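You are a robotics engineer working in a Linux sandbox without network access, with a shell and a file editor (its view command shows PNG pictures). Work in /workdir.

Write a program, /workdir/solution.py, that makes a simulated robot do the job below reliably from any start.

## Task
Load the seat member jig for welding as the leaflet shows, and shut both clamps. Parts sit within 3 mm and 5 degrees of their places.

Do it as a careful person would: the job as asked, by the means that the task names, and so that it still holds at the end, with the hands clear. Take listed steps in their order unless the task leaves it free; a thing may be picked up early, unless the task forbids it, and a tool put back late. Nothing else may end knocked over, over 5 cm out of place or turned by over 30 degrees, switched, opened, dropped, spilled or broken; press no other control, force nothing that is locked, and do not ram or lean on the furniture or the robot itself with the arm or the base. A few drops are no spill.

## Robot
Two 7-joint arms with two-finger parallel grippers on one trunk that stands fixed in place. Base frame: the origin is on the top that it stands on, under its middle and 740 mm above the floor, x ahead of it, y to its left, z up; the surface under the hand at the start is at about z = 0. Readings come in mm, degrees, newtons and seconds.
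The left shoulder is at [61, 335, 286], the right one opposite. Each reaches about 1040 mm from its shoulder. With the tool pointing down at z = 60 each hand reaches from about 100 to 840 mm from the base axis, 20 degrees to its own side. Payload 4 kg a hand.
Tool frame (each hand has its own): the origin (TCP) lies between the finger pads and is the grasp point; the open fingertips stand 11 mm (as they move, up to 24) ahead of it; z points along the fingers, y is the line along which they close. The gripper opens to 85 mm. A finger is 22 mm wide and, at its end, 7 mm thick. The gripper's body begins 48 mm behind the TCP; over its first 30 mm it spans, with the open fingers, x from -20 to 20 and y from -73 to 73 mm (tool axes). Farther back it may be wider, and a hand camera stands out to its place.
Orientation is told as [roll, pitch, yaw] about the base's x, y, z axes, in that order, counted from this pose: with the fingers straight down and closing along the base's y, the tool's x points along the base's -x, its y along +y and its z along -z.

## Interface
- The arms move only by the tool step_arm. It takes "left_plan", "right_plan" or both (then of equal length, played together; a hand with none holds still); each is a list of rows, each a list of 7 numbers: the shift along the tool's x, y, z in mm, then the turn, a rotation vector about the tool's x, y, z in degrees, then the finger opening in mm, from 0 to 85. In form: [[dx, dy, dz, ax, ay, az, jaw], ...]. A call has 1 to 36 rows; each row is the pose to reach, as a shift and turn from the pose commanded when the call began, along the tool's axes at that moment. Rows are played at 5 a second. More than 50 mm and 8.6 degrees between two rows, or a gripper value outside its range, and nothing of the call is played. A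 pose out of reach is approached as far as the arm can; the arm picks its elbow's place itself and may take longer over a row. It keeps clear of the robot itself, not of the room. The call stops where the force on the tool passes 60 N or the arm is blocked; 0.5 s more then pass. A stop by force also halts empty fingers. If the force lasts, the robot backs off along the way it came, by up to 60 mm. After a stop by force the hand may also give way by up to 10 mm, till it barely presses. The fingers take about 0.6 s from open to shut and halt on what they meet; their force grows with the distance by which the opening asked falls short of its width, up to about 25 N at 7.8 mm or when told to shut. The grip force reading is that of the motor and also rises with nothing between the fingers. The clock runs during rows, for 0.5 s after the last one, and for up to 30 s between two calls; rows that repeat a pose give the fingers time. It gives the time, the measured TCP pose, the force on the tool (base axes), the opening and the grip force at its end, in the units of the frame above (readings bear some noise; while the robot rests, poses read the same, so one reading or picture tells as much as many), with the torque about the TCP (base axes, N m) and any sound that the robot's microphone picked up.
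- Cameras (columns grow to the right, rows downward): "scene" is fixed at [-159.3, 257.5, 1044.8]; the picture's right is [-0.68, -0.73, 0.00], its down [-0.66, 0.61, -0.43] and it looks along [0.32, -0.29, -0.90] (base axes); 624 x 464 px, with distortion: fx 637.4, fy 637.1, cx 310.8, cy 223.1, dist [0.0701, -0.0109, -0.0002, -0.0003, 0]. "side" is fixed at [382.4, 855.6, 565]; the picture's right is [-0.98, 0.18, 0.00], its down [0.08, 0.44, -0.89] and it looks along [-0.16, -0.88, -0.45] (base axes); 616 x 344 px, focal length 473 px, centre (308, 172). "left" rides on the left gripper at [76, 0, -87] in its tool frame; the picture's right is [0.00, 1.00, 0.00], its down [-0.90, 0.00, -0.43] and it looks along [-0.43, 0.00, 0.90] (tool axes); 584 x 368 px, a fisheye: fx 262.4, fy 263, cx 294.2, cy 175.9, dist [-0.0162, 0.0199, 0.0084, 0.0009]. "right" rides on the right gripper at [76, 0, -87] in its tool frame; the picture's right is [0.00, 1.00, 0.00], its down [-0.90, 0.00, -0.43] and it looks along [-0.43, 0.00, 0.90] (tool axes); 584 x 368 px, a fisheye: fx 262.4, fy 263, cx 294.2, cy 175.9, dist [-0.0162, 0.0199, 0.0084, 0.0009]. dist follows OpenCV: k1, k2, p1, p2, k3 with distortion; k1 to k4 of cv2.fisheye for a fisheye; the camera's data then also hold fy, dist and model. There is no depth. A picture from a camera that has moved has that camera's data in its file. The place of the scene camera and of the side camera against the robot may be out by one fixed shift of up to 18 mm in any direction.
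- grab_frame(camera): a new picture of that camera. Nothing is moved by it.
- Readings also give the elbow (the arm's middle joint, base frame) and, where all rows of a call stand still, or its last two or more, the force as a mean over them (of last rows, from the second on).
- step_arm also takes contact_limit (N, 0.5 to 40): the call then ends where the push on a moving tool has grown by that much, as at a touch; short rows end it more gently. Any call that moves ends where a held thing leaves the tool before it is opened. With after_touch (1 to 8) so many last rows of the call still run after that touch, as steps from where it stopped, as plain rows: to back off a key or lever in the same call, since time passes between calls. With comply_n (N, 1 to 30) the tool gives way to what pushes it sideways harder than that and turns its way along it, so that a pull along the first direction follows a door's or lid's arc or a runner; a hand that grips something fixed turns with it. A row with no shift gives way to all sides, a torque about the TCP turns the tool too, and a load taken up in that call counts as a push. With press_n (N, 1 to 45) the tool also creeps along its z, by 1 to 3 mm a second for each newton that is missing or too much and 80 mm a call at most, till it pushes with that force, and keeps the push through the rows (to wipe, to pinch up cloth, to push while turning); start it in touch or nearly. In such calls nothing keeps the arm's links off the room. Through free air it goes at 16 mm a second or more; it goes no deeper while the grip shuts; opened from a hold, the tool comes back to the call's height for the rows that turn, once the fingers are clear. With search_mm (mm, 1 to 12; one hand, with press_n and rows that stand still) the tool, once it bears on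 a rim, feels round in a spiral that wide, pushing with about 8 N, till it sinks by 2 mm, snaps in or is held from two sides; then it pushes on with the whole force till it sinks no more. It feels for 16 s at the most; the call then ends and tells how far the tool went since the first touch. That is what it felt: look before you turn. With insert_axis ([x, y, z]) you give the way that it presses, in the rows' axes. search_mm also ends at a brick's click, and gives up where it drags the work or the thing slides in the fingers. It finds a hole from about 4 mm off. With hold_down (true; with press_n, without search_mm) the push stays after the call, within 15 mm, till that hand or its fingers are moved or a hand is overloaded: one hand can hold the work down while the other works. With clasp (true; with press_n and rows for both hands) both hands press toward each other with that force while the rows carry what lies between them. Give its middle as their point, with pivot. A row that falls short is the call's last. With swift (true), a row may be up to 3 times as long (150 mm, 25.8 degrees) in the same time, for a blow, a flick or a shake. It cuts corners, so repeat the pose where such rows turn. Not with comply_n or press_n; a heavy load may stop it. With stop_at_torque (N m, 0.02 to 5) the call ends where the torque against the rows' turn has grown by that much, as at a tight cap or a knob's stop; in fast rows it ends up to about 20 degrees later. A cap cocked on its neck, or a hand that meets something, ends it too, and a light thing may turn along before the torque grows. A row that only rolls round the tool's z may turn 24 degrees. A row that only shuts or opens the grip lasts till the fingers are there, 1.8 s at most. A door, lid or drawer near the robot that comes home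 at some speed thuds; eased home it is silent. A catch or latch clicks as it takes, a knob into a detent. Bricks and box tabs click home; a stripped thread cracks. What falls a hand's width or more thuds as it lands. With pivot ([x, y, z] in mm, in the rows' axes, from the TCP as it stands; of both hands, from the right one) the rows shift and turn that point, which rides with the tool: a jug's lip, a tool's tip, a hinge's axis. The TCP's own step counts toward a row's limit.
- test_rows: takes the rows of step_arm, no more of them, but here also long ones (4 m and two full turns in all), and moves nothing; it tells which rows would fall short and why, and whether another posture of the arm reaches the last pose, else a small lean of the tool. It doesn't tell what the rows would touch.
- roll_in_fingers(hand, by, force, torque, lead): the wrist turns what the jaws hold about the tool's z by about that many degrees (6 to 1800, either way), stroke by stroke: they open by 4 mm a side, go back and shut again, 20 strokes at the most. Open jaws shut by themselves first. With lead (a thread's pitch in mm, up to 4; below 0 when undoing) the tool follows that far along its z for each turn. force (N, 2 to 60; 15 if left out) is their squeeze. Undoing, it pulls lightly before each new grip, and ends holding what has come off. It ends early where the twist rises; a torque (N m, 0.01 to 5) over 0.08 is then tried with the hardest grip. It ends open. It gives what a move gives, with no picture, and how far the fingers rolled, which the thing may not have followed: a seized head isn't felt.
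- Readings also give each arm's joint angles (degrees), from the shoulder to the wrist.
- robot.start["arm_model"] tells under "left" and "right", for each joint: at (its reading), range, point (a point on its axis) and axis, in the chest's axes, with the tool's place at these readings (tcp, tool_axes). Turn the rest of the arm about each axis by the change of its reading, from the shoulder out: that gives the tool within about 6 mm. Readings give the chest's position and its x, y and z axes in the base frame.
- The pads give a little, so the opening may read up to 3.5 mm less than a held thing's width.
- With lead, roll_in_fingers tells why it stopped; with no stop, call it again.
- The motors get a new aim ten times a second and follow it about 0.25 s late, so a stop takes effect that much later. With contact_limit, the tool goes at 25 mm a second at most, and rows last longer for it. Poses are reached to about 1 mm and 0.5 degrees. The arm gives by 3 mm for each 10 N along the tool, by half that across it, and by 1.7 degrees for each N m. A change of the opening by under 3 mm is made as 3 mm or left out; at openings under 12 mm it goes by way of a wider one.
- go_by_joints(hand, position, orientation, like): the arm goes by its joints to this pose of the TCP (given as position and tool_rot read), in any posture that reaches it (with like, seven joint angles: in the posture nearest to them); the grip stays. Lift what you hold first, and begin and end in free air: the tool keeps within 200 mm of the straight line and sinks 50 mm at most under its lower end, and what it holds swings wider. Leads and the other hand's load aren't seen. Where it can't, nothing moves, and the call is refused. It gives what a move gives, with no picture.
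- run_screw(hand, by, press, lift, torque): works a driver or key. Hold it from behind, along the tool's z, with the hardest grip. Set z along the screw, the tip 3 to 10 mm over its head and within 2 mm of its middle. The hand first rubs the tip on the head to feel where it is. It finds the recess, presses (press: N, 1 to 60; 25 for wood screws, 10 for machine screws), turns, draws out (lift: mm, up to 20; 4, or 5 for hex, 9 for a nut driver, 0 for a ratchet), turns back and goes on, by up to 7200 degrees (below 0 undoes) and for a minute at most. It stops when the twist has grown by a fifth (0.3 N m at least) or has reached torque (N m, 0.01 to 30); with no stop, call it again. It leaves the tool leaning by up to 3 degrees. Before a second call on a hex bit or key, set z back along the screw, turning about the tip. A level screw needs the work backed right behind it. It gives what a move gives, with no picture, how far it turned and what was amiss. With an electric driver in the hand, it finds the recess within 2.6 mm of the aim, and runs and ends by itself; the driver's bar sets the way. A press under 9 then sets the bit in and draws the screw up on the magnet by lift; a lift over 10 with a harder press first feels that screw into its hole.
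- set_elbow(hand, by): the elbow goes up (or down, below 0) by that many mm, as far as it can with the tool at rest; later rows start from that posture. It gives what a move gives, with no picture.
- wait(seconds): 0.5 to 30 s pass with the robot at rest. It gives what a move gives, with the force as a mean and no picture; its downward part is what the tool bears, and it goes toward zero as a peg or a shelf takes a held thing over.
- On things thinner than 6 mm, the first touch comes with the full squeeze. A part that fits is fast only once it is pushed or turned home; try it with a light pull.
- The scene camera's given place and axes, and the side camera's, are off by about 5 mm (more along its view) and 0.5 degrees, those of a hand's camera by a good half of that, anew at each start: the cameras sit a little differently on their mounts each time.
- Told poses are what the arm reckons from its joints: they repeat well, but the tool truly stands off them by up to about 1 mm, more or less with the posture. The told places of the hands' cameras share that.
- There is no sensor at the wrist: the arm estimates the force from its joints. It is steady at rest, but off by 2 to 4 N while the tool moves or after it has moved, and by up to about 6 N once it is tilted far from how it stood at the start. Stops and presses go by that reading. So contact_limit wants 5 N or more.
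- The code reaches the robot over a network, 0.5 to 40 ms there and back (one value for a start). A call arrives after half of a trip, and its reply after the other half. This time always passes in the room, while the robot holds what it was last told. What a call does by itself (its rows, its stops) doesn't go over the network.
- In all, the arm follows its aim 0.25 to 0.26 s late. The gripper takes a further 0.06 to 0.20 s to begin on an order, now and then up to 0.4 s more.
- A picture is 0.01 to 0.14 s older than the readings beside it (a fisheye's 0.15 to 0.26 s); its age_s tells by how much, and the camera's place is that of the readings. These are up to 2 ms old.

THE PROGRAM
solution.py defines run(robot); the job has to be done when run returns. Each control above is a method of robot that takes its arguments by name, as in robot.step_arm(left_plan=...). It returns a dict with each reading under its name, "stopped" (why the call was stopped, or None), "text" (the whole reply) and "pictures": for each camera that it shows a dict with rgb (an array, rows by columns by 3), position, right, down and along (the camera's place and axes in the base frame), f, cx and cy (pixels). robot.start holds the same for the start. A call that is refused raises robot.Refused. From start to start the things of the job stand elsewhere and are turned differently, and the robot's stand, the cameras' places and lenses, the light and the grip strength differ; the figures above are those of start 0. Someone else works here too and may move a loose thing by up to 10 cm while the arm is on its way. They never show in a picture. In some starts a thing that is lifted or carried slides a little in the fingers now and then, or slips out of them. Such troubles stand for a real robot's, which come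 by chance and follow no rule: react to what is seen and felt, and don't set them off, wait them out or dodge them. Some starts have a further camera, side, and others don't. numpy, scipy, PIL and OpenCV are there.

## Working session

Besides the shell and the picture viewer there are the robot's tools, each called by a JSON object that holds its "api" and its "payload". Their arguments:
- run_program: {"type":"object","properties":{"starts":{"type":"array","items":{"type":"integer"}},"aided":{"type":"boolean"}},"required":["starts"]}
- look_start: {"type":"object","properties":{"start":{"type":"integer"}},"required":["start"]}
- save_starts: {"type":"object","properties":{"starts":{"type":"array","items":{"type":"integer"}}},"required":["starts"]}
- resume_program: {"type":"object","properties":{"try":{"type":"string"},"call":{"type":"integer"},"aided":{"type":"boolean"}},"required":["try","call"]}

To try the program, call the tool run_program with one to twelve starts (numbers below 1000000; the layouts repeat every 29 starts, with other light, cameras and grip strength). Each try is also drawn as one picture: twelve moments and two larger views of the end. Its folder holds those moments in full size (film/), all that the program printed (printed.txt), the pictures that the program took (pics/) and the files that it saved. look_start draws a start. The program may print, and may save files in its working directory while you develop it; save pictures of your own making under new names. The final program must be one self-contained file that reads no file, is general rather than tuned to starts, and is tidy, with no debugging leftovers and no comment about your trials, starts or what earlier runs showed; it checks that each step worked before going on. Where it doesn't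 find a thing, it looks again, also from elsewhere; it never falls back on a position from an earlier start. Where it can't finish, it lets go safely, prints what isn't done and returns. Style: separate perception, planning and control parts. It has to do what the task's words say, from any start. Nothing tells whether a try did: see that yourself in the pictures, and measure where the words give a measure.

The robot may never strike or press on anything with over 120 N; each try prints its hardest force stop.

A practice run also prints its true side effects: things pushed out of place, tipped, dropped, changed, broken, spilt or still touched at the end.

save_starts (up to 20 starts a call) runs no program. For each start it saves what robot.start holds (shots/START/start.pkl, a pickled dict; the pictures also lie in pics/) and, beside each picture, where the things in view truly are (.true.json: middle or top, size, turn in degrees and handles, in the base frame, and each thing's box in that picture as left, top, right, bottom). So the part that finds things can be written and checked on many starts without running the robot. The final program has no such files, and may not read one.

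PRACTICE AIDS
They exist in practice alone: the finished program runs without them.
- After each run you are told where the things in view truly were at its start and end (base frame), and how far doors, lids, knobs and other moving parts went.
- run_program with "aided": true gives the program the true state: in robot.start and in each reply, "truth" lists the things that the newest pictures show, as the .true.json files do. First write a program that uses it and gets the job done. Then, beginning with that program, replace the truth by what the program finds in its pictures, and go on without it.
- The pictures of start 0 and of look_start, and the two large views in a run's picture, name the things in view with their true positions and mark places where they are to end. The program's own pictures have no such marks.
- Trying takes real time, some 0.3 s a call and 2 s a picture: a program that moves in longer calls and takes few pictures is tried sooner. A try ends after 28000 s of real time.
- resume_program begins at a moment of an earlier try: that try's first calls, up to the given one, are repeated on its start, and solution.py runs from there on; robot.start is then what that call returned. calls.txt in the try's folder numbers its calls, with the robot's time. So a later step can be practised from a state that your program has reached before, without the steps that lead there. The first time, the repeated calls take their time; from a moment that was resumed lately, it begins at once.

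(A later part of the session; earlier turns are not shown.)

{"api": "run_program", "payload": {"starts": [323,324,325,326,327,328,329,330,331,332,333,334]}}

```text
start 323: the program ran to its end; ended at 442 s after 262 calls; force stops 0; side effects: none; picture: runs/038_start323/film.png
truly, at the start (base frame, mm): pressed channel middle [86.0, -150.0, 8.0], turned 11.0 degrees; dark angle bracket middle [102.0, 56.0, 21.0], turned -62.0 degrees; gold bridge bracket middle [262.0, -394.0, 13.0], turned 121.0 degrees; large weld nut middle [140.0, 134.0, 5.0], turned 93.0 degrees; large weld nut middle [161.0, 202.0, 5.0], turned 134.0 degrees; leaflet middle [479.0, -141.0, 133.0], turned -92.0 degrees; yellow hold-down clamp middle [285.0, -309.0, 75.0], turned to 95.0 degrees (shut 0.0, open 95.0); red hold-down clamp middle [285.0, 110.0, 74.0], turned to 95.0 degrees (shut 0.0, open 95.0)
truly, at the end (base frame, mm): pressed channel middle [285.0, -101.0, 44.0], turned -90.0 degrees; dark angle bracket middle [285.0, -2.0, 60.0], turned -90.0 degrees; gold bridge bracket middle [285.0, -172.0, 51.0], turned -90.0 degrees; large weld nut middle [285.0, -64.0, 43.0], turned 91.0 degrees; large weld nut middle [285.0, -102.0, 43.0], turned 90.0 degrees; yellow hold-down clamp middle [285.0, -260.0, 102.0], turned to -0.0 degrees (shut 0.0, open 95.0); leaflet middle [479.0, -141.0, 133.0], turned -92.0 degrees; red hold-down clamp middle [285.0, 61.0, 103.0], turned to 0.1 degrees (shut 0.0, open 95.0); leaflet middle [464.0, 540.0, 133.0], turned -90.0 degrees; copper crown middle [85.0, 440.0, 11.0], turned -90.0 degrees
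truly, parts that move: yellow hold-down clamp turns from 0 (shut) to 95 (open) degrees: 95 at the start, -0 to 95 on the way, -0 at the end; red hold-down clamp turns from 0 (shut) to 95 (open) degrees: 95 at the start, 0.1 to 95 on the way, 0.1 at the end
The jig is loaded and both clamps are shut.
cpu 39 longest 7

start 324: the program ran to its end; ended at 430 s after 283 calls; force stops 0; side effects: none; picture: runs/038_start324/film.png
truly, at the start (base frame, mm): pressed channel middle [601.0, 324.0, 8.0], turned 40.0 degrees; dark angle bracket middle [285.0, 91.0, 21.0], turned -85.0 degrees; gold bridge bracket middle [713.0, 518.0, 13.0], turned -90.0 degrees; large weld nut middle [424.0, 201.0, 5.0], turned 157.0 degrees; large weld nut middle [361.0, 191.0, 5.0], turned -75.0 degrees; yellow hold-down clamp middle [583.0, 561.0, 75.0], turned to 95.0 degrees (shut 0.0, open 95.0); leaflet middle [337.0, 615.0, 133.0], turned 44.0 degrees; red hold-down clamp middle [287.0, 265.0, 74.0], turned to 95.0 degrees (shut 0.0, open 95.0); copper crown middle [194.0, -110.0, 11.0], turned 45.0 degrees; red scrap tray middle [145.0, 11.0, 14.0], turned 45.0 degrees; burnt pin middle [100.0, -196.0, 35.0], turned 45.0 degrees
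truly, at the end (base frame, mm): pressed channel middle [435.0, 414.0, 44.0], turned 45.0 degrees; dark angle bracket middle [366.0, 344.0, 60.0], turned 45.0 degrees; gold bridge bracket middle [486.0, 464.0, 51.0], turned -135.0 degrees; large weld nut middle [436.0, 415.0, 43.0], turned -135.0 degrees; large weld nut middle [409.0, 388.0, 43.0], turned 135.0 degrees; yellow hold-down clamp middle [548.0, 526.0, 102.0], turned to 0.1 degrees (shut 0.0, open 95.0); leaflet middle [337.0, 615.0, 133.0], turned 44.0 degrees; red hold-down clamp middle [321.0, 300.0, 103.0], turned to 0.1 degrees (shut 0.0, open 95.0)
truly, parts that move: yellow hold-down clamp turns from 0 (shut) to 95 (open) degrees: 95 at the start, 0.1 to 95 on the way, 0.1 at the end; red hold-down clamp turns from 0 (shut) to 95 (open) degrees: 95 at the start, 0.1 to 95 on the way, 0.1 at the end
lifting the weld nut was stopped
The jig is loaded and both clamps are shut.
cpu 55 longest 15

start 325: the program ran to its end; ended at 464 s after 295 calls; force stops 0; side effects: none; picture: runs/038_start325/film.png
truly, at the start (base frame, mm): pressed channel middle [506.0, 295.0, 8.0], turned 46.0 degrees; dark angle bracket middle [131.0, 160.0, 21.0], turned 134.0 degrees; gold bridge bracket middle [688.0, 415.0, 13.0], turned -82.0 degrees; large weld nut middle [421.0, 20.0, 5.0], turned -71.0 degrees; large weld nut middle [444.0, 88.0, 5.0], turned 132.0 degrees; yellow hold-down clamp middle [583.0, 561.0, 75.0], turned to 95.0 degrees (shut 0.0, open 95.0); leaflet middle [326.0, 614.0, 133.0], turned 45.0 degrees; red hold-down clamp middle [287.0, 265.0, 74.0], turned to 95.0 degrees (shut 0.0, open 95.0); red scrap tray middle [145.0, 11.0, 14.0], turned 45.0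 degrees; copper crown middle [194.0, -110.0, 11.0], turned 45.0 degrees
truly, at the end (base frame, mm): pressed channel middle [435.0, 414.0, 44.0], turned 45.0 degrees; dark angle bracket middle [366.0, 345.0, 60.0], turned 44.0 degrees; gold bridge bracket middle [486.0, 464.0, 51.0], turned -135.0 degrees; large weld nut middle [410.0, 388.0, 43.0], turned -45.0 degrees; large weld nut middle [437.0, 415.0, 43.0], turned 134.0 degrees; yellow hold-down clamp middle [548.0, 526.0, 102.0], turned to -0.0 degrees (shut 0.0, open 95.0); leaflet middle [326.0, 614.0, 133.0], turned 45.0 degrees; red hold-down clamp middle [321.0, 300.0, 103.0], turned to 0.3 degrees (shut 0.0, open 95.0)
truly, parts that move: yellow hold-down clamp turns from 0 (shut) to 95 (open) degrees: 95 at the start, -0 to 95 on the way, -0 at the end; red hold-down clamp turns from 0 (shut) to 95 (open) degrees: 95 at the start, 0.3 to 95 on the way, 0.3 at the end
lifting the weld nut was stopped
The jig is loaded and both clamps are shut.
cpu 57 longest 15

start 326: the program ran to its end; ended at 345 s after 232 calls; force stops 0; side effects: none; picture: runs/038_start326/film.png
truly, at the start (base frame, mm): pressed channel middle [551.0, 299.0, 8.0], turned 34.0 degrees; dark angle bracket middle [323.0, 172.0, 21.0], turned -74.0 degrees; gold bridge bracket middle [758.0, 388.0, 13.0], turned -84.0 degrees; large weld nut middle [389.0, 27.0, 5.0], turned 77.0 degrees; large weld nut middle [504.0, 124.0, 5.0], turned -41.0 degrees; leaflet middle [354.0, 646.0, 133.0], turned 44.0 degrees; yellow hold-down clamp middle [583.0, 561.0, 75.0], turned to 95.0 degrees (shut 0.0, open 95.0); red hold-down clamp middle [287.0, 265.0, 74.0], turned to 95.0 degrees (shut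 0.0, open 95.0); copper crown middle [194.0, -110.0, 11.0], turned 45.0 degrees; red scrap tray middle [145.0, 11.0, 14.0], turned 45.0 degrees
truly, at the end (base frame, mm): pressed channel middle [435.0, 413.0, 44.0], turned 45.0 degrees; dark angle bracket middle [366.0, 345.0, 60.0], turned 45.0 degrees; gold bridge bracket middle [486.0, 464.0, 51.0], turned -135.0 degrees; large weld nut middle [410.0, 388.0, 43.0], turned 135.0 degrees; large weld nut middle [437.0, 415.0, 43.0], turned -45.0 degrees; yellow hold-down clamp middle [548.0, 526.0, 102.0], turned to 0.1 degrees (shut 0.0, open 95.0); leaflet middle [354.0, 646.0, 133.0], turned 44.0 degrees; red hold-down clamp middle [321.0, 300.0, 103.0], turned to 0.2 degrees (shut 0.0, open 95.0)
truly, parts that move: yellow hold-down clamp turns from 0 (shut) to 95 (open) degrees: 95 at the start, 0.1 to 95 on the way, 0.1 at the end; red hold-down clamp turns from 0 (shut) to 95 (open) degrees: 95 at the start, 0.2 to 95 on the way, 0.2 at the end
The jig is loaded and both clamps are shut.
cpu 32 longest 7

start 327: the program ran to its end; ended at 527 s after 303 calls; force stops 0; side effects: none; picture: runs/038_start327/film.png
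truly, at the start (base frame, mm): pressed channel middle [116.0, -57.0, 8.0], turned -102.0 degrees; dark angle bracket middle [211.0, 332.0, 21.0], turned 25.0 degrees; gold bridge bracket middle [189.0, -281.0, 13.0], turned 43.0 degrees; large weld nut middle [336.0, 235.0, 5.0], turned 93.0 degrees; large weld nut middle [86.0, 226.0, 5.0], turned -111.0 degrees; leaflet middle [464.0, 640.0, 133.0], turned -90.0 degrees; leaflet middle [487.0, -81.0, 133.0], turned -92.0 degrees; red hold-down clamp middle [285.0, 210.0, 74.0], turned to 95.0 degrees (shut 0.0, open 95.0); yellow hold-down clamp middle [285.0, -209.0, 75.0], turned to 95.0 degrees (shut 0.0, open 95.0); red scrap tray middle [205.0, 490.0, 14.0], turned -90.0 degrees
truly, at the end (base frame, mm): pressed channel middle [285.0, -1.0, 44.0], turned -90.0 degrees; dark angle bracket middle [284.0, 98.0, 60.0], turned -90.0 degrees; gold bridge bracket middle [285.0, -72.0, 51.0], turned 90.0 degrees; large weld nut middle [285.0, 36.0, 43.0], turned 90.0 degrees; large weld nut middle [285.0, -2.0, 43.0], turned 90.0 degrees; yellow hold-down clamp middle [285.0, -160.0, 102.0], turned to 0.1 degrees (shut 0.0, open 95.0); leaflet middle [487.0, -81.0, 133.0], turned -92.0 degrees; red hold-down clamp middle [285.0, 161.0, 103.0], turned to 0.2 degrees (shut 0.0, open 95.0)
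truly, parts that move: red hold-down clamp turns from 0 (shut) to 95 (open) degrees: 95 at the start, 0.2 to 95 on the way, 0.2 at the end; yellow hold-down clamp turns from 0 (shut) to 95 (open) degrees: 95 at the start, 0.1 to 95 on the way, 0.1 at the end
the channel is no longer where it was
The jig is loaded and both clamps are shut.
cpu 86 longest 17

start 328: the program ran to its end; ended at 436 s after 268 calls; force stops 0; side effects: none; picture: runs/038_start328/film.png
truly, at the start (base frame, mm): pressed channel middle [604.0, 348.0, 8.0], turned -146.0 degrees; dark angle bracket middle [322.0, 150.0, 21.0], turned 104.0 degrees; gold bridge bracket middle [673.0, 568.0, 13.0], turned 167.0 degrees; large weld nut middle [467.0, 199.0, 5.0], turned 178.0 degrees; large weld nut middle [290.0, 28.0, 5.0], turned -27.0 degrees; leaflet middle [314.0, 560.0, 133.0], turned 41.0 degrees; yellow hold-down clamp middle [583.0, 561.0, 75.0], turned to 95.0 degrees (shut 0.0, open 95.0); red hold-down clamp middle [287.0, 265.0, 74.0], turned to 95.0 degrees (shut 0.0, open 95.0); red scrap tray middle [145.0, 11.0, 14.0], turned 45.0 degrees; copper crown middle [194.0, -110.0, 11.0], turned 45.0 degrees
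truly, at the end (base frame, mm): pressed channel middle [435.0, 413.0, 44.0], turned 45.0 degrees; dark angle bracket middle [366.0, 344.0, 60.0], turned 45.0 degrees; gold bridge bracket middle [486.0, 465.0, 51.0], turned -135.0 degrees; large weld nut middle [409.0, 388.0, 43.0], turned -135.0 degrees; large weld nut middle [437.0, 415.0, 43.0], turned 45.0 degrees; yellow hold-down clamp middle [548.0, 526.0, 102.0], turned to 0.2 degrees (shut 0.0, open 95.0); leaflet middle [314.0, 560.0, 133.0], turned 41.0 degrees; red hold-down clamp middle [321.0, 300.0, 103.0], turned to -0.0 degrees (shut 0.0, open 95.0)
truly, parts that move: yellow hold-down clamp turns from 0 (shut) to 95 (open) degrees: 95 at the start, 0.2 to 95 on the way, 0.2 at the end; red hold-down clamp turns from 0 (shut) to 95 (open) degrees: 95 at the start, -0 to 95 on the way, -0 at the end
the angle bracket is no longer where it was
The jig is loaded and both clamps are shut.
cpu 80 longest 21

start 329: the program ran to its end; ended at 448 s after 279 calls; force stops 0; side effects: none; picture: runs/038_start329/film.png
truly, at the start (base frame, mm): pressed channel middle [121.0, 21.0, 8.0], turned -97.0 degrees; dark angle bracket middle [188.0, 368.0, 21.0], turned -83.0 degrees; gold bridge bracket middle [133.0, -239.0, 13.0], turned -87.0 degrees; large weld nut middle [377.0, 299.0, 5.0], turned 161.0 degrees; large weld nut middle [216.0, 301.0, 5.0], turned -130.0 degrees; leaflet middle [490.0, -48.0, 133.0], turned -89.0 degrees; leaflet middle [464.0, 640.0, 133.0], turned -90.0 degrees; red hold-down clamp middle [285.0, 210.0, 74.0], turned to 95.0 degrees (shut 0.0, open 95.0); yellow hold-down clamp middle [285.0, -209.0, 75.0], turned to 95.0 degrees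 (shut 0.0, open 95.0); red scrap tray middle [205.0, 490.0, 14.0], turned -90.0 degrees
truly, at the end (base frame, mm): pressed channel middle [285.0, 0.0, 44.0], turned -90.0 degrees; dark angle bracket middle [285.0, 98.0, 60.0], turned -90.0 degrees; gold bridge bracket middle [285.0, -72.0, 51.0], turned -90.0 degrees; large weld nut middle [285.0, 36.0, 43.0], turned -180.0 degrees; large weld nut middle [285.0, -2.0, 43.0], turned -90.0 degrees; yellow hold-down clamp middle [285.0, -160.0, 102.0], turned to -0.0 degrees (shut 0.0, open 95.0); leaflet middle [490.0, -48.0, 133.0], turned -89.0 degrees; red hold-down clamp middle [285.0, 161.0, 103.0], turned to 0.2 degrees (shut 0.0, open 95.0)
truly, parts that move: red hold-down clamp turns from 0 (shut) to 95 (open) degrees: 95 at the start, 0.2 to 95 on the way, 0.2 at the end; yellow hold-down clamp turns from 0 (shut) to 95 (open) degrees: 95 at the start, -0 to 95 on the way, -0 at the end
The jig is loaded and both clamps are shut.
cpu 38 longest 8

start 330: the program ran to its end; ended at 342 s after 236 calls; force stops 0; side effects: none; picture: runs/038_start330/film.png
truly, at the start (base frame, mm): pressed channel middle [514.0, 161.0, 8.0], turned 48.0 degrees; dark angle bracket middle [671.0, 266.0, 21.0], turned -68.0 degrees; gold bridge bracket middle [679.0, 451.0, 13.0], turned 156.0 degrees; large weld nut middle [457.0, 279.0, 5.0], turned -159.0 degrees; large weld nut middle [513.0, 317.0, 5.0], turned 41.0 degrees; leaflet middle [270.0, 553.0, 133.0], turned 45.0 degrees; yellow hold-down clamp middle [583.0, 561.0, 75.0], turned to 95.0 degrees (shut 0.0, open 95.0); red hold-down clamp middle [287.0, 265.0, 74.0], turned to 95.0 degrees (shut 0.0, open 95.0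); copper crown middle [194.0, -110.0, 11.0], turned 45.0 degrees; red scrap tray middle [145.0, 11.0, 14.0], turned 45.0 degrees; burnt pin middle [100.0, -196.0, 35.0], turned 45.0 degrees
truly, at the end (base frame, mm): pressed channel middle [435.0, 414.0, 44.0], turned 45.0 degrees; dark angle bracket middle [365.0, 344.0, 60.0], turned 45.0 degrees; gold bridge bracket middle [485.0, 464.0, 51.0], turned -135.0 degrees; large weld nut middle [409.0, 388.0, 43.0], turned -135.0 degrees; large weld nut middle [436.0, 415.0, 43.0], turned 46.0 degrees; yellow hold-down clamp middle [548.0, 526.0, 102.0], turned to -0.0 degrees (shut 0.0, open 95.0); leaflet middle [270.0, 553.0, 133.0], turned 45.0 degrees; red hold-down clamp middle [321.0, 300.0, 103.0], turned to 0.2 degrees (shut 0.0, open 95.0)
truly, parts that move: yellow hold-down clamp turns from 0 (shut) to 95 (open) degrees: 95 at the start, -0 to 95 on the way, -0 at the end; red hold-down clamp turns from 0 (shut) to 95 (open) degrees: 95 at the start, 0.2 to 95 on the way, 0.2 at the end
The jig is loaded and both clamps are shut.
cpu 30 longest 7

start 331: the program ran to its end; ended at 450 s after 265 calls; force stops 0; side effects: none; picture: runs/038_start331/film.png
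truly, at the start (base frame, mm): pressed channel middle [160.0, -17.0, 8.0], turned -87.0 degrees; dark angle bracket middle [182.0, 272.0, 21.0], turned 102.0 degrees; gold bridge bracket middle [54.0, -145.0, 13.0], turned 96.0 degrees; large weld nut middle [63.0, 98.0, 5.0], turned 137.0 degrees; large weld nut middle [227.0, 358.0, 5.0], turned -155.0 degrees; leaflet middle [464.0, 640.0, 133.0], turned -90.0 degrees; leaflet middle [468.0, -84.0, 133.0], turned -92.0 degrees; red hold-down clamp middle [285.0, 210.0, 74.0], turned to 95.0 degrees (shut 0.0, open 95.0); yellow hold-down clamp middle [285.0, -209.0, 75.0], turned to 95.0 degrees (shut 0.0, open 95.0); red scrap tray middle [205.0, 490.0, 14.0], turned -90.0 degrees
truly, at the end (base frame, mm): pressed channel middle [285.0, 0.0, 44.0], turned -90.0 degrees; dark angle bracket middle [286.0, 98.0, 60.0], turned -90.0 degrees; gold bridge bracket middle [284.0, -72.0, 51.0], turned 90.0 degrees; large weld nut middle [285.0, -2.0, 43.0], turned -90.0 degrees; large weld nut middle [285.0, 36.0, 43.0], turned 180.0 degrees; yellow hold-down clamp middle [285.0, -160.0, 102.0], turned to 0.0 degrees (shut 0.0, open 95.0); leaflet middle [468.0, -84.0, 133.0], turned -92.0 degrees; red hold-down clamp middle [285.0, 161.0, 103.0], turned to -0.0 degrees (shut 0.0, open 95.0)
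truly, parts that move: red hold-down clamp turns from 0 (shut) to 95 (open) degrees: 95 at the start, -0 to 95 on the way, -0 at the end; yellow hold-down clamp turns from 0 (shut) to 95 (open) degrees: 95 at the start, 0 to 95 on the way, 0 at the end
The jig is loaded and both clamps are shut.
cpu 42 longest 8

start 332: the program ran to its end; ended at 516 s after 297 calls; force stops 0; side effects: none; picture: runs/038_start332/film.png
truly, at the start (base frame, mm): pressed channel middle [151.0, 33.0, 8.0], turned -84.0 degrees; dark angle bracket middle [168.0, 212.0, 21.0], turned -4.0 degrees; gold bridge bracket middle [50.0, -217.0, 13.0], turned 71.0 degrees; large weld nut middle [82.0, 199.0, 5.0], turned -6.0 degrees; large weld nut middle [392.0, 335.0, 5.0], turned -60.0 degrees; leaflet middle [464.0, 640.0, 133.0], turned -90.0 degrees; leaflet middle [497.0, -41.0, 133.0], turned -89.0 degrees; red hold-down clamp middle [285.0, 210.0, 74.0], turned to 95.0 degrees (shut 0.0, open 95.0); yellow hold-down clamp middle [285.0, -209.0, 75.0], turned to 95.0 degrees (shut 0.0, open 95.0); red scrap tray middle [205.0, 490.0, 14.0], turned -90.0 degrees
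truly, at the end (base frame, mm): pressed channel middle [285.0, 0.0, 44.0], turned -90.0 degrees; dark angle bracket middle [285.0, 98.0, 60.0], turned -90.0 degrees; gold bridge bracket middle [285.0, -72.0, 51.0], turned 90.0 degrees; large weld nut middle [285.0, -2.0, 43.0], turned 0.0 degrees; large weld nut middle [285.0, 36.0, 43.0], turned -90.0 degrees; yellow hold-down clamp middle [285.0, -160.0, 102.0], turned to -0.0 degrees (shut 0.0, open 95.0); leaflet middle [497.0, -41.0, 133.0], turned -89.0 degrees; red hold-down clamp middle [285.0, 161.0, 103.0], turned to 0.0 degrees (shut 0.0, open 95.0)
truly, parts that move: red hold-down clamp turns from 0 (shut) to 95 (open) degrees: 95 at the start, -0 to 95 on the way, 0 at the end; yellow hold-down clamp turns from 0 (shut) to 95 (open) degrees: 95 at the start, -0 to 95 on the way, -0 at the end
the angle bracket is no longer where it was
The jig is loaded and both clamps are shut.
cpu 77 longest 21

start 333: the program ran to its end; ended at 623 s after 368 calls; force stops 0; side effects: none; picture: runs/038_start333/film.png
truly, at the start (base frame, mm): pressed channel middle [121.0, -137.0, 8.0], turned -86.0 degrees; dark angle bracket middle [227.0, 182.0, 21.0], turned -44.0 degrees; gold bridge bracket middle [231.0, -390.0, 13.0], turned -124.0 degrees; large weld nut middle [88.0, 179.0, 5.0], turned 76.0 degrees; large weld nut middle [82.0, 122.0, 5.0], turned -90.0 degrees; red hold-down clamp middle [285.0, 110.0, 74.0], turned to 95.0 degrees (shut 0.0, open 95.0); yellow hold-down clamp middle [285.0, -309.0, 75.0], turned to 95.0 degrees (shut 0.0, open 95.0); leaflet middle [481.0, -77.0, 133.0], turned -93.0 degrees; red scrap tray middle [205.0, 390.0, 14.0], turned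 -90.0 degrees; leaflet middle [464.0, 540.0, 133.0], turned -90.0 degrees
truly, at the end (base frame, mm): pressed channel middle [285.0, -100.0, 44.0], turned -90.0 degrees; dark angle bracket middle [285.0, -2.0, 60.0], turned -90.0 degrees; gold bridge bracket middle [286.0, -172.0, 51.0], turned -91.0 degrees; large weld nut middle [285.0, -102.0, 43.0], turned 91.0 degrees; large weld nut middle [285.0, -64.0, 43.0], turned -90.0 degrees; yellow hold-down clamp middle [285.0, -260.0, 102.0], turned to -0.0 degrees (shut 0.0, open 95.0); leaflet middle [481.0, -77.0, 133.0], turned -93.0 degrees; red hold-down clamp middle [285.0, 61.0, 103.0], turned to 0.0 degrees (shut 0.0, open 95.0); leaflet middle [464.0, 540.0, 133.0], turned -90.0 degrees
truly, parts that move: red hold-down clamp turns from 0 (shut) to 95 (open) degrees: 95 at the start, -0 to 95 on the way, 0 at the end; yellow hold-down clamp turns from 0 (shut) to 95 (open) degrees: 95 at the start, -0 to 95 on the way, -0 at the end
the fingers didn't get hold of the weld nut
the right hand was stopped on its way: stopped in row 7 (right hand): the held thing left the tool
The jig is loaded and both clamps are shut.
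cpu 76 longest 15

start 334: the program ran to its end; ended at 345 s after 235 calls; force stops 0; side effects: none; picture: runs/038_start334/film.png
truly, at the start (base frame, mm): pressed channel middle [627.0, 303.0, 8.0], turned -46.0 degrees; dark angle bracket middle [467.0, 290.0, 21.0], turned -46.0 degrees; gold bridge bracket middle [697.0, 511.0, 13.0], turned -22.0 degrees; large weld nut middle [414.0, 153.0, 5.0], turned 175.0 degrees; large weld nut middle [556.0, 276.0, 5.0], turned 147.0 degrees; leaflet middle [302.0, 553.0, 133.0], turned 47.0 degrees; yellow hold-down clamp middle [583.0, 561.0, 75.0], turned to 95.0 degrees (shut 0.0, open 95.0); red hold-down clamp middle [287.0, 265.0, 74.0], turned to 95.0 degrees (shut 0.0, open 95.0); copper crown middle [194.0, -110.0, 11.0], turned 45.0 degrees; red scrap tray middle [145.0, 11.0, 14.0], turned 45.0 degrees
truly, at the end (base frame, mm): pressed channel middle [435.0, 413.0, 44.0], turned 45.0 degrees; dark angle bracket middle [366.0, 345.0, 60.0], turned 45.0 degrees; gold bridge bracket middle [486.0, 464.0, 51.0], turned 45.0 degrees; large weld nut middle [410.0, 388.0, 43.0], turned -136.0 degrees; large weld nut middle [437.0, 415.0, 43.0], turned 135.0 degrees; yellow hold-down clamp middle [548.0, 526.0, 102.0], turned to 0.2 degrees (shut 0.0, open 95.0); leaflet middle [302.0, 553.0, 133.0], turned 47.0 degrees; red hold-down clamp middle [321.0, 300.0, 103.0], turned to 0.2 degrees (shut 0.0, open 95.0)
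truly, parts that move: yellow hold-down clamp turns from 0 (shut) to 95 (open) degrees: 95 at the start, 0.2 to 95 on the way, 0.2 at the end; red hold-down clamp turns from 0 (shut) to 95 (open) degrees: 95 at the start, 0.2 to 95 on the way, 0.2 at the end
The jig is loaded and both clamps are shut.
cpu 32 longest 7
```

```bash
cd /workdir && cp final_v3.py solution.py; for s in 324 325 333; do echo == $s; grep -n -B8 -A10 -E "^(lifting|the fingers|the right hand)" runs/038_start$s/debug.txt | cut -c1-260; done
```

```text
== 324
17-  t=125 do/deliver/lower/line_to/_pl left CL [437.1 413.2  65. ] [  0.2  -0.4 -45.2] F [ 2.2 -0.2  0.4] w 18.9 
18-  #20 held weld nut change [-0.1 -0.  -0.2 -0.   0.4  0. ] support 0.79 
19-  #21 seated weld nut 0.83 [ 0.1  0.  -0.   0.   0.  -0.8] 
20-  approach weld nut entry 19 goal tilt 0 4 left axis 0 skew 0 gap 41.0 [ -0.   6. -76.] [ -0.   6. -45.] 0s
21-  #22 confirm weld nut [-0.3 -0.1 -0.  -0.   0.  -0.4] 0.84
22-  t=140 do/take/line_to/_pl left CL [361.  188.6  27.3] [  0.    6.  -76.1] F [-1.2  1.5  0.1] w 41.1 
23-  #23 gripped weld nut [-0.1 -0.1  0.  -0.   0.  -0. ]  support 0.72
24-  t=146 do/take/line_to/_pl left [] [362.5 182.7  85.2] [  0.    5.9 -76.2] F [-0.4  0.   0.4] w 0.0 stopped in row 8 (left hand): the held thing left the tool
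25:lifting the weld nut was stopped
26-  #[24, 25] finds [('weld ', 0, [-240.0, -137.0, 4.0], 0.76), ('weld ', 90, [-365.0, -134.0, 9.0], 0.55)] true set()
27-  #[26, 27, 28] confirm_find ('weld ', 0, [-240.0, -137.0, 5.0], 0.81)
28-  approach weld nut entry 19 goal tilt 0 4 left axis 0 skew 0 gap 41.0 [  -0.   -0. -104.] [ -0.  -0. -45.] 1s
29-  #29 confirm weld nut [-0.  -0.1 -0.  -0.  -0.  -0.1] 0.88
30-  t=200 do/take/line_to/_pl left CL [361.8 146.1  26.3] [  -0.1   -0.2 -104.2] F [-0.5 -0.7 -0.6] w 41.7 
31-  #30 gripped weld nut [ 0.  -0.4  0.  -0.   0.   0. ]  support 0.75
32-  #31 held weld nut change [-0.2  0.   0.7  0.   0.5 -0. ] support 0.82 
33-  t=214 do/deliver/lower/line_to/_pl left CL [409.  387.4  88.9] [  0.1  -0.2 -45.3] F [-0.1 -0.1 -0.1] w 18.9 
34-  t=217 do/deliver/lower/line_to/_pl left CL [409.5 387.   64.7] [  0.1  -0.2 -45.2] F [-1.8  0.8  2.4] w 18.9 
35-  #32 held weld nut change [-0.2  0.  -0.2 -0.   0.7  0. ] support 0.76 
== 325
9-  #15 held channel change [ 0.2 -0.2  4.6  0.1 -0.4 -0.3] support 0.76 
10-  #16 held channel change [ 0.1 -0.  -0.1 -0.  -0.1 -0. ] support 0.83 
11-  #17 seated channel 0.85 [-0.1  0.3  0.2 -0.   0.3 -0.1] 
12-  approach weld nut entry 19 goal tilt 0 4 left axis 0 skew 0 gap 41.0 [  0.  -0. 110.] [  0.   0. 135.] 2s
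13-  #18 confirm weld nut [ 0.4  1.  -0.   0.  -0.  -0.1] 0.74
14-  t=113 do/take/line_to/_pl left CL [420.7  20.6  26.3] [  0.2   0.  110.2] F [-1.1 -1.2  0.9] w 40.3 
15-  #19 gripped weld nut [ 0.1  0.4  0.  -0.  -0.  -0. ]  support 0.7
16-  t=119 do/take/line_to/_pl left [] [421.1  19.8  74.5] [  0.1   0.1 110.2] F [ 0.8 -1.1 -0.8] w 0.0 stopped in row 6 (left hand): the held thing left the tool
17:lifting the weld nut was stopped
18-  #[20, 21] finds [('weld ', 0, [-309.0, -260.0, 4.0], 0.74), ('weld ', 0, [-224.0, -237.0, 4.0], 0.64)] true set()
19-  #[22, 23, 24] confirm_find ('weld ', 0, [-309.0, -261.0, 5.0], 0.78)
20-  approach weld nut entry 19 goal tilt 0 4 left axis 0 skew 0 gap 41.0 [  0.  -0. 132.] [  0.   0. 135.] 2s
21-  #25 confirm weld nut [ 0.2  0.4 -0.   0.   0.   0.9] 0.84
22-  t=176 do/take/line_to/_pl left CL [443.8  87.8  26.3] [ -0.1  -0.1 132.2] F [-0.5 -2.2 -0.1] w 40.7 
23-  #26 gripped weld nut [-0.   0.4  0.  -0.   0.   0. ]  support 0.8
24-  #27 held weld nut change [-0.   0.  -0.1 -0.  -0.   0. ] support 0.82 
25-  t=189 do/deliver/lower/line_to/_pl left CL [437.5 414.8  88.5] [  0.    0.1 134.9] F [-0.4 -1.  -0.2] w 18.7 
26-  t=192 do/deliver/lower/line_to/_pl left CL [436.6 414.8  64.6] [  0.1   0.  134.9] F [-1.7 -0.4  6.1] w 18.7 
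27-  #28 held weld nut change [ 0.1  0.1  0.2 -0.  -0.2  0. ] support 0.71 
== 333
8-  t=152 do/deliver/lower/line_to/_pl left CL [284.9 -99.7  57.4] [ 0.1  0.1 89.6] F [ 1.1 -0.6 -0.4] w 58.0 
9-  #18 held channel change [ 0.   0.1  0.   0.  -0.4  0.1] support 0.79 
10-  #19 seated channel 0.84 [ 0.1 -0.1  0.  -0.   0.3 -0.2] 
11-  untangled True -50 left [-104.1  -23.7 -132.5   69.   -17.1   94.1   17.5] -> [50.7 18.9  1.1 70.1 -0.2 91.1  0.2]
12-  approach weld nut entry 19 goal tilt 0 4 right axis 1 skew 0 gap 41.0 [0. 0. 3.] [-0.  0. -0.] 1s
13-  #20 confirm weld nut [ 0.4 -0.1 -0.  -0.  -0.  -2.2] 0.82
14-  t=194 do/take/line_to/_pl right CL [ 82.6 122.7  26.6] [-0.1  0.   1.9] F [0.4 0.2 0.3] w 40.8 
15-  #21 gripped weld nut [-5.4  0.  -0.   0.   0.   9. ]  support 0.39
16:the fingers didn't get hold of the weld nut
17-  #[22, 23] finds [('weld ', 0, [-209.0, -121.0, 4.0], 0.78)] true set()
18-  untangled True 50 right [ 10.9  37.3 -80.9  69.2  37.4 100.9 -31.4] -> [51.4 18.6  2.2 70.4 -0.6 90.9  0.6]
19-  #[24, 25, 26] confirm_find ('weld ', 0, [-209.0, -121.0, 5.0], 0.83)
20-  approach weld nut entry 19 goal tilt 0 4 right axis 0 skew 0 gap 41.0 [ -0.   0. -11.] [-0.  0. -0.] 1s
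21-  #27 confirm weld nut [ 0.5 -0.1 -0.  -0.  -0.  -3.7] 0.85
22-  t=272 do/take/line_to/_pl right CL [ 87.9 179.3  25.7] [  0.   -0.1 -12.2] F [-0.3  0.3  1.1] w 40.8 
23-  #28 gripped weld nut [ 0.1 -0.2  0.  -0.  -0.   0. ]  support 0.73
24-  #29 held weld nut change [ 0.3  0.1  0.1  0.  -0.9 -0. ] support 0.81 
25-  t=285 do/deliver/lower/line_to/_pl right CL [ 284.4 -102.7   90.3] [0.2 1.2 0.2] F [0.6 0.5 1.1] w 19.2 
26-  t=288 do/deliver/lower/line_to/_pl right CL [ 285.2 -102.5   65.2] [0.1 1.1 0.2] F [ 0.6 -1.1  3. ] w 19.2 
27-  #30 held weld nut change [ 0.3  0.   0.5 -0.  -0.8  0. ] support 0.85 
28-  #31 seated weld nut 0.71 [ 0.1  0.  -0.   0.   0.   1. ] 
29-  approach weld nut entry 19 goal tilt 0 4 right axis 0 skew 0 gap 41.0 [-0.  0.  2.] [-0.  0. -0.] 0s
30-  #32 confirm weld nut [ 0.1 -0.1 -0.   0.   0.   1.6] 0.78
31-  t=302 do/take/line_to/_pl right CL [163.9 109.   26.1] [-0.1  0.2  2.3] F [0.9 0.1 1.4] w 41.2 
32-  #33 gripped weld nut [-0.1  0.   0.  -0.  -0.   0. ]  support 0.78
33-  t=310 do/deliver/go/travel/_pl right [] [241.6  -3.2  93.8] [0.3 0.2 0.8] F [ 0.4 -0.2  0.2] w 0.0 stopped in row 7 (right hand): the held thing left the tool
34:the right hand was stopped on its way: stopped in row 7 (right hand): the held thing left the tool
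35-  #[34, 35] finds [('weld ', 0, [-131.0, -96.0, 4.0], 0.76)] true set()
36-  #[36, 37, 38] confirm_find ('weld ', 0, [-131.0, -96.0, 5.0], 0.82)
37-  approach weld nut entry 19 goal tilt 0 4 right axis 0 skew 0 gap 41.0 [-0.  0. -8.] [-0.  0. -0.] 1s
38-  #39 confirm weld nut [-0.1 -0.1 -0.   0.   0.  -1.7] 0.82
39-  t=372 do/take/line_to/_pl right CL [188.8  31.1  25.9] [ 0.   0.2 -8.6] F [0.1 0.6 0.7] w 41.6 
40-  #40 gripped weld nut [-0.1  0.   0.  -0.   0.  -0. ]  support 0.68
41-  #41 held weld nut change [ 0.3  0.  -0.4 -0.  -0.9  0. ] support 0.76 
42-  t=383 do/deliver/lower/line_to/_pl right CL [285.6 -63.5  89.5] [ 0.2  0.6 -0.1] F [0.9 0.  1.3] w 19.2 
43-  t=386 do/deliver/lower/line_to/_pl right CL [285.6 -64.   65.2] [ 0.3  1.  -0.2] F [ 0.2 -1.8  3.9] w 19.2 
44-  #42 held weld nut change [ 0.2  0.1 -0.1  0.  -0.4  0. ] support 0.76 
```

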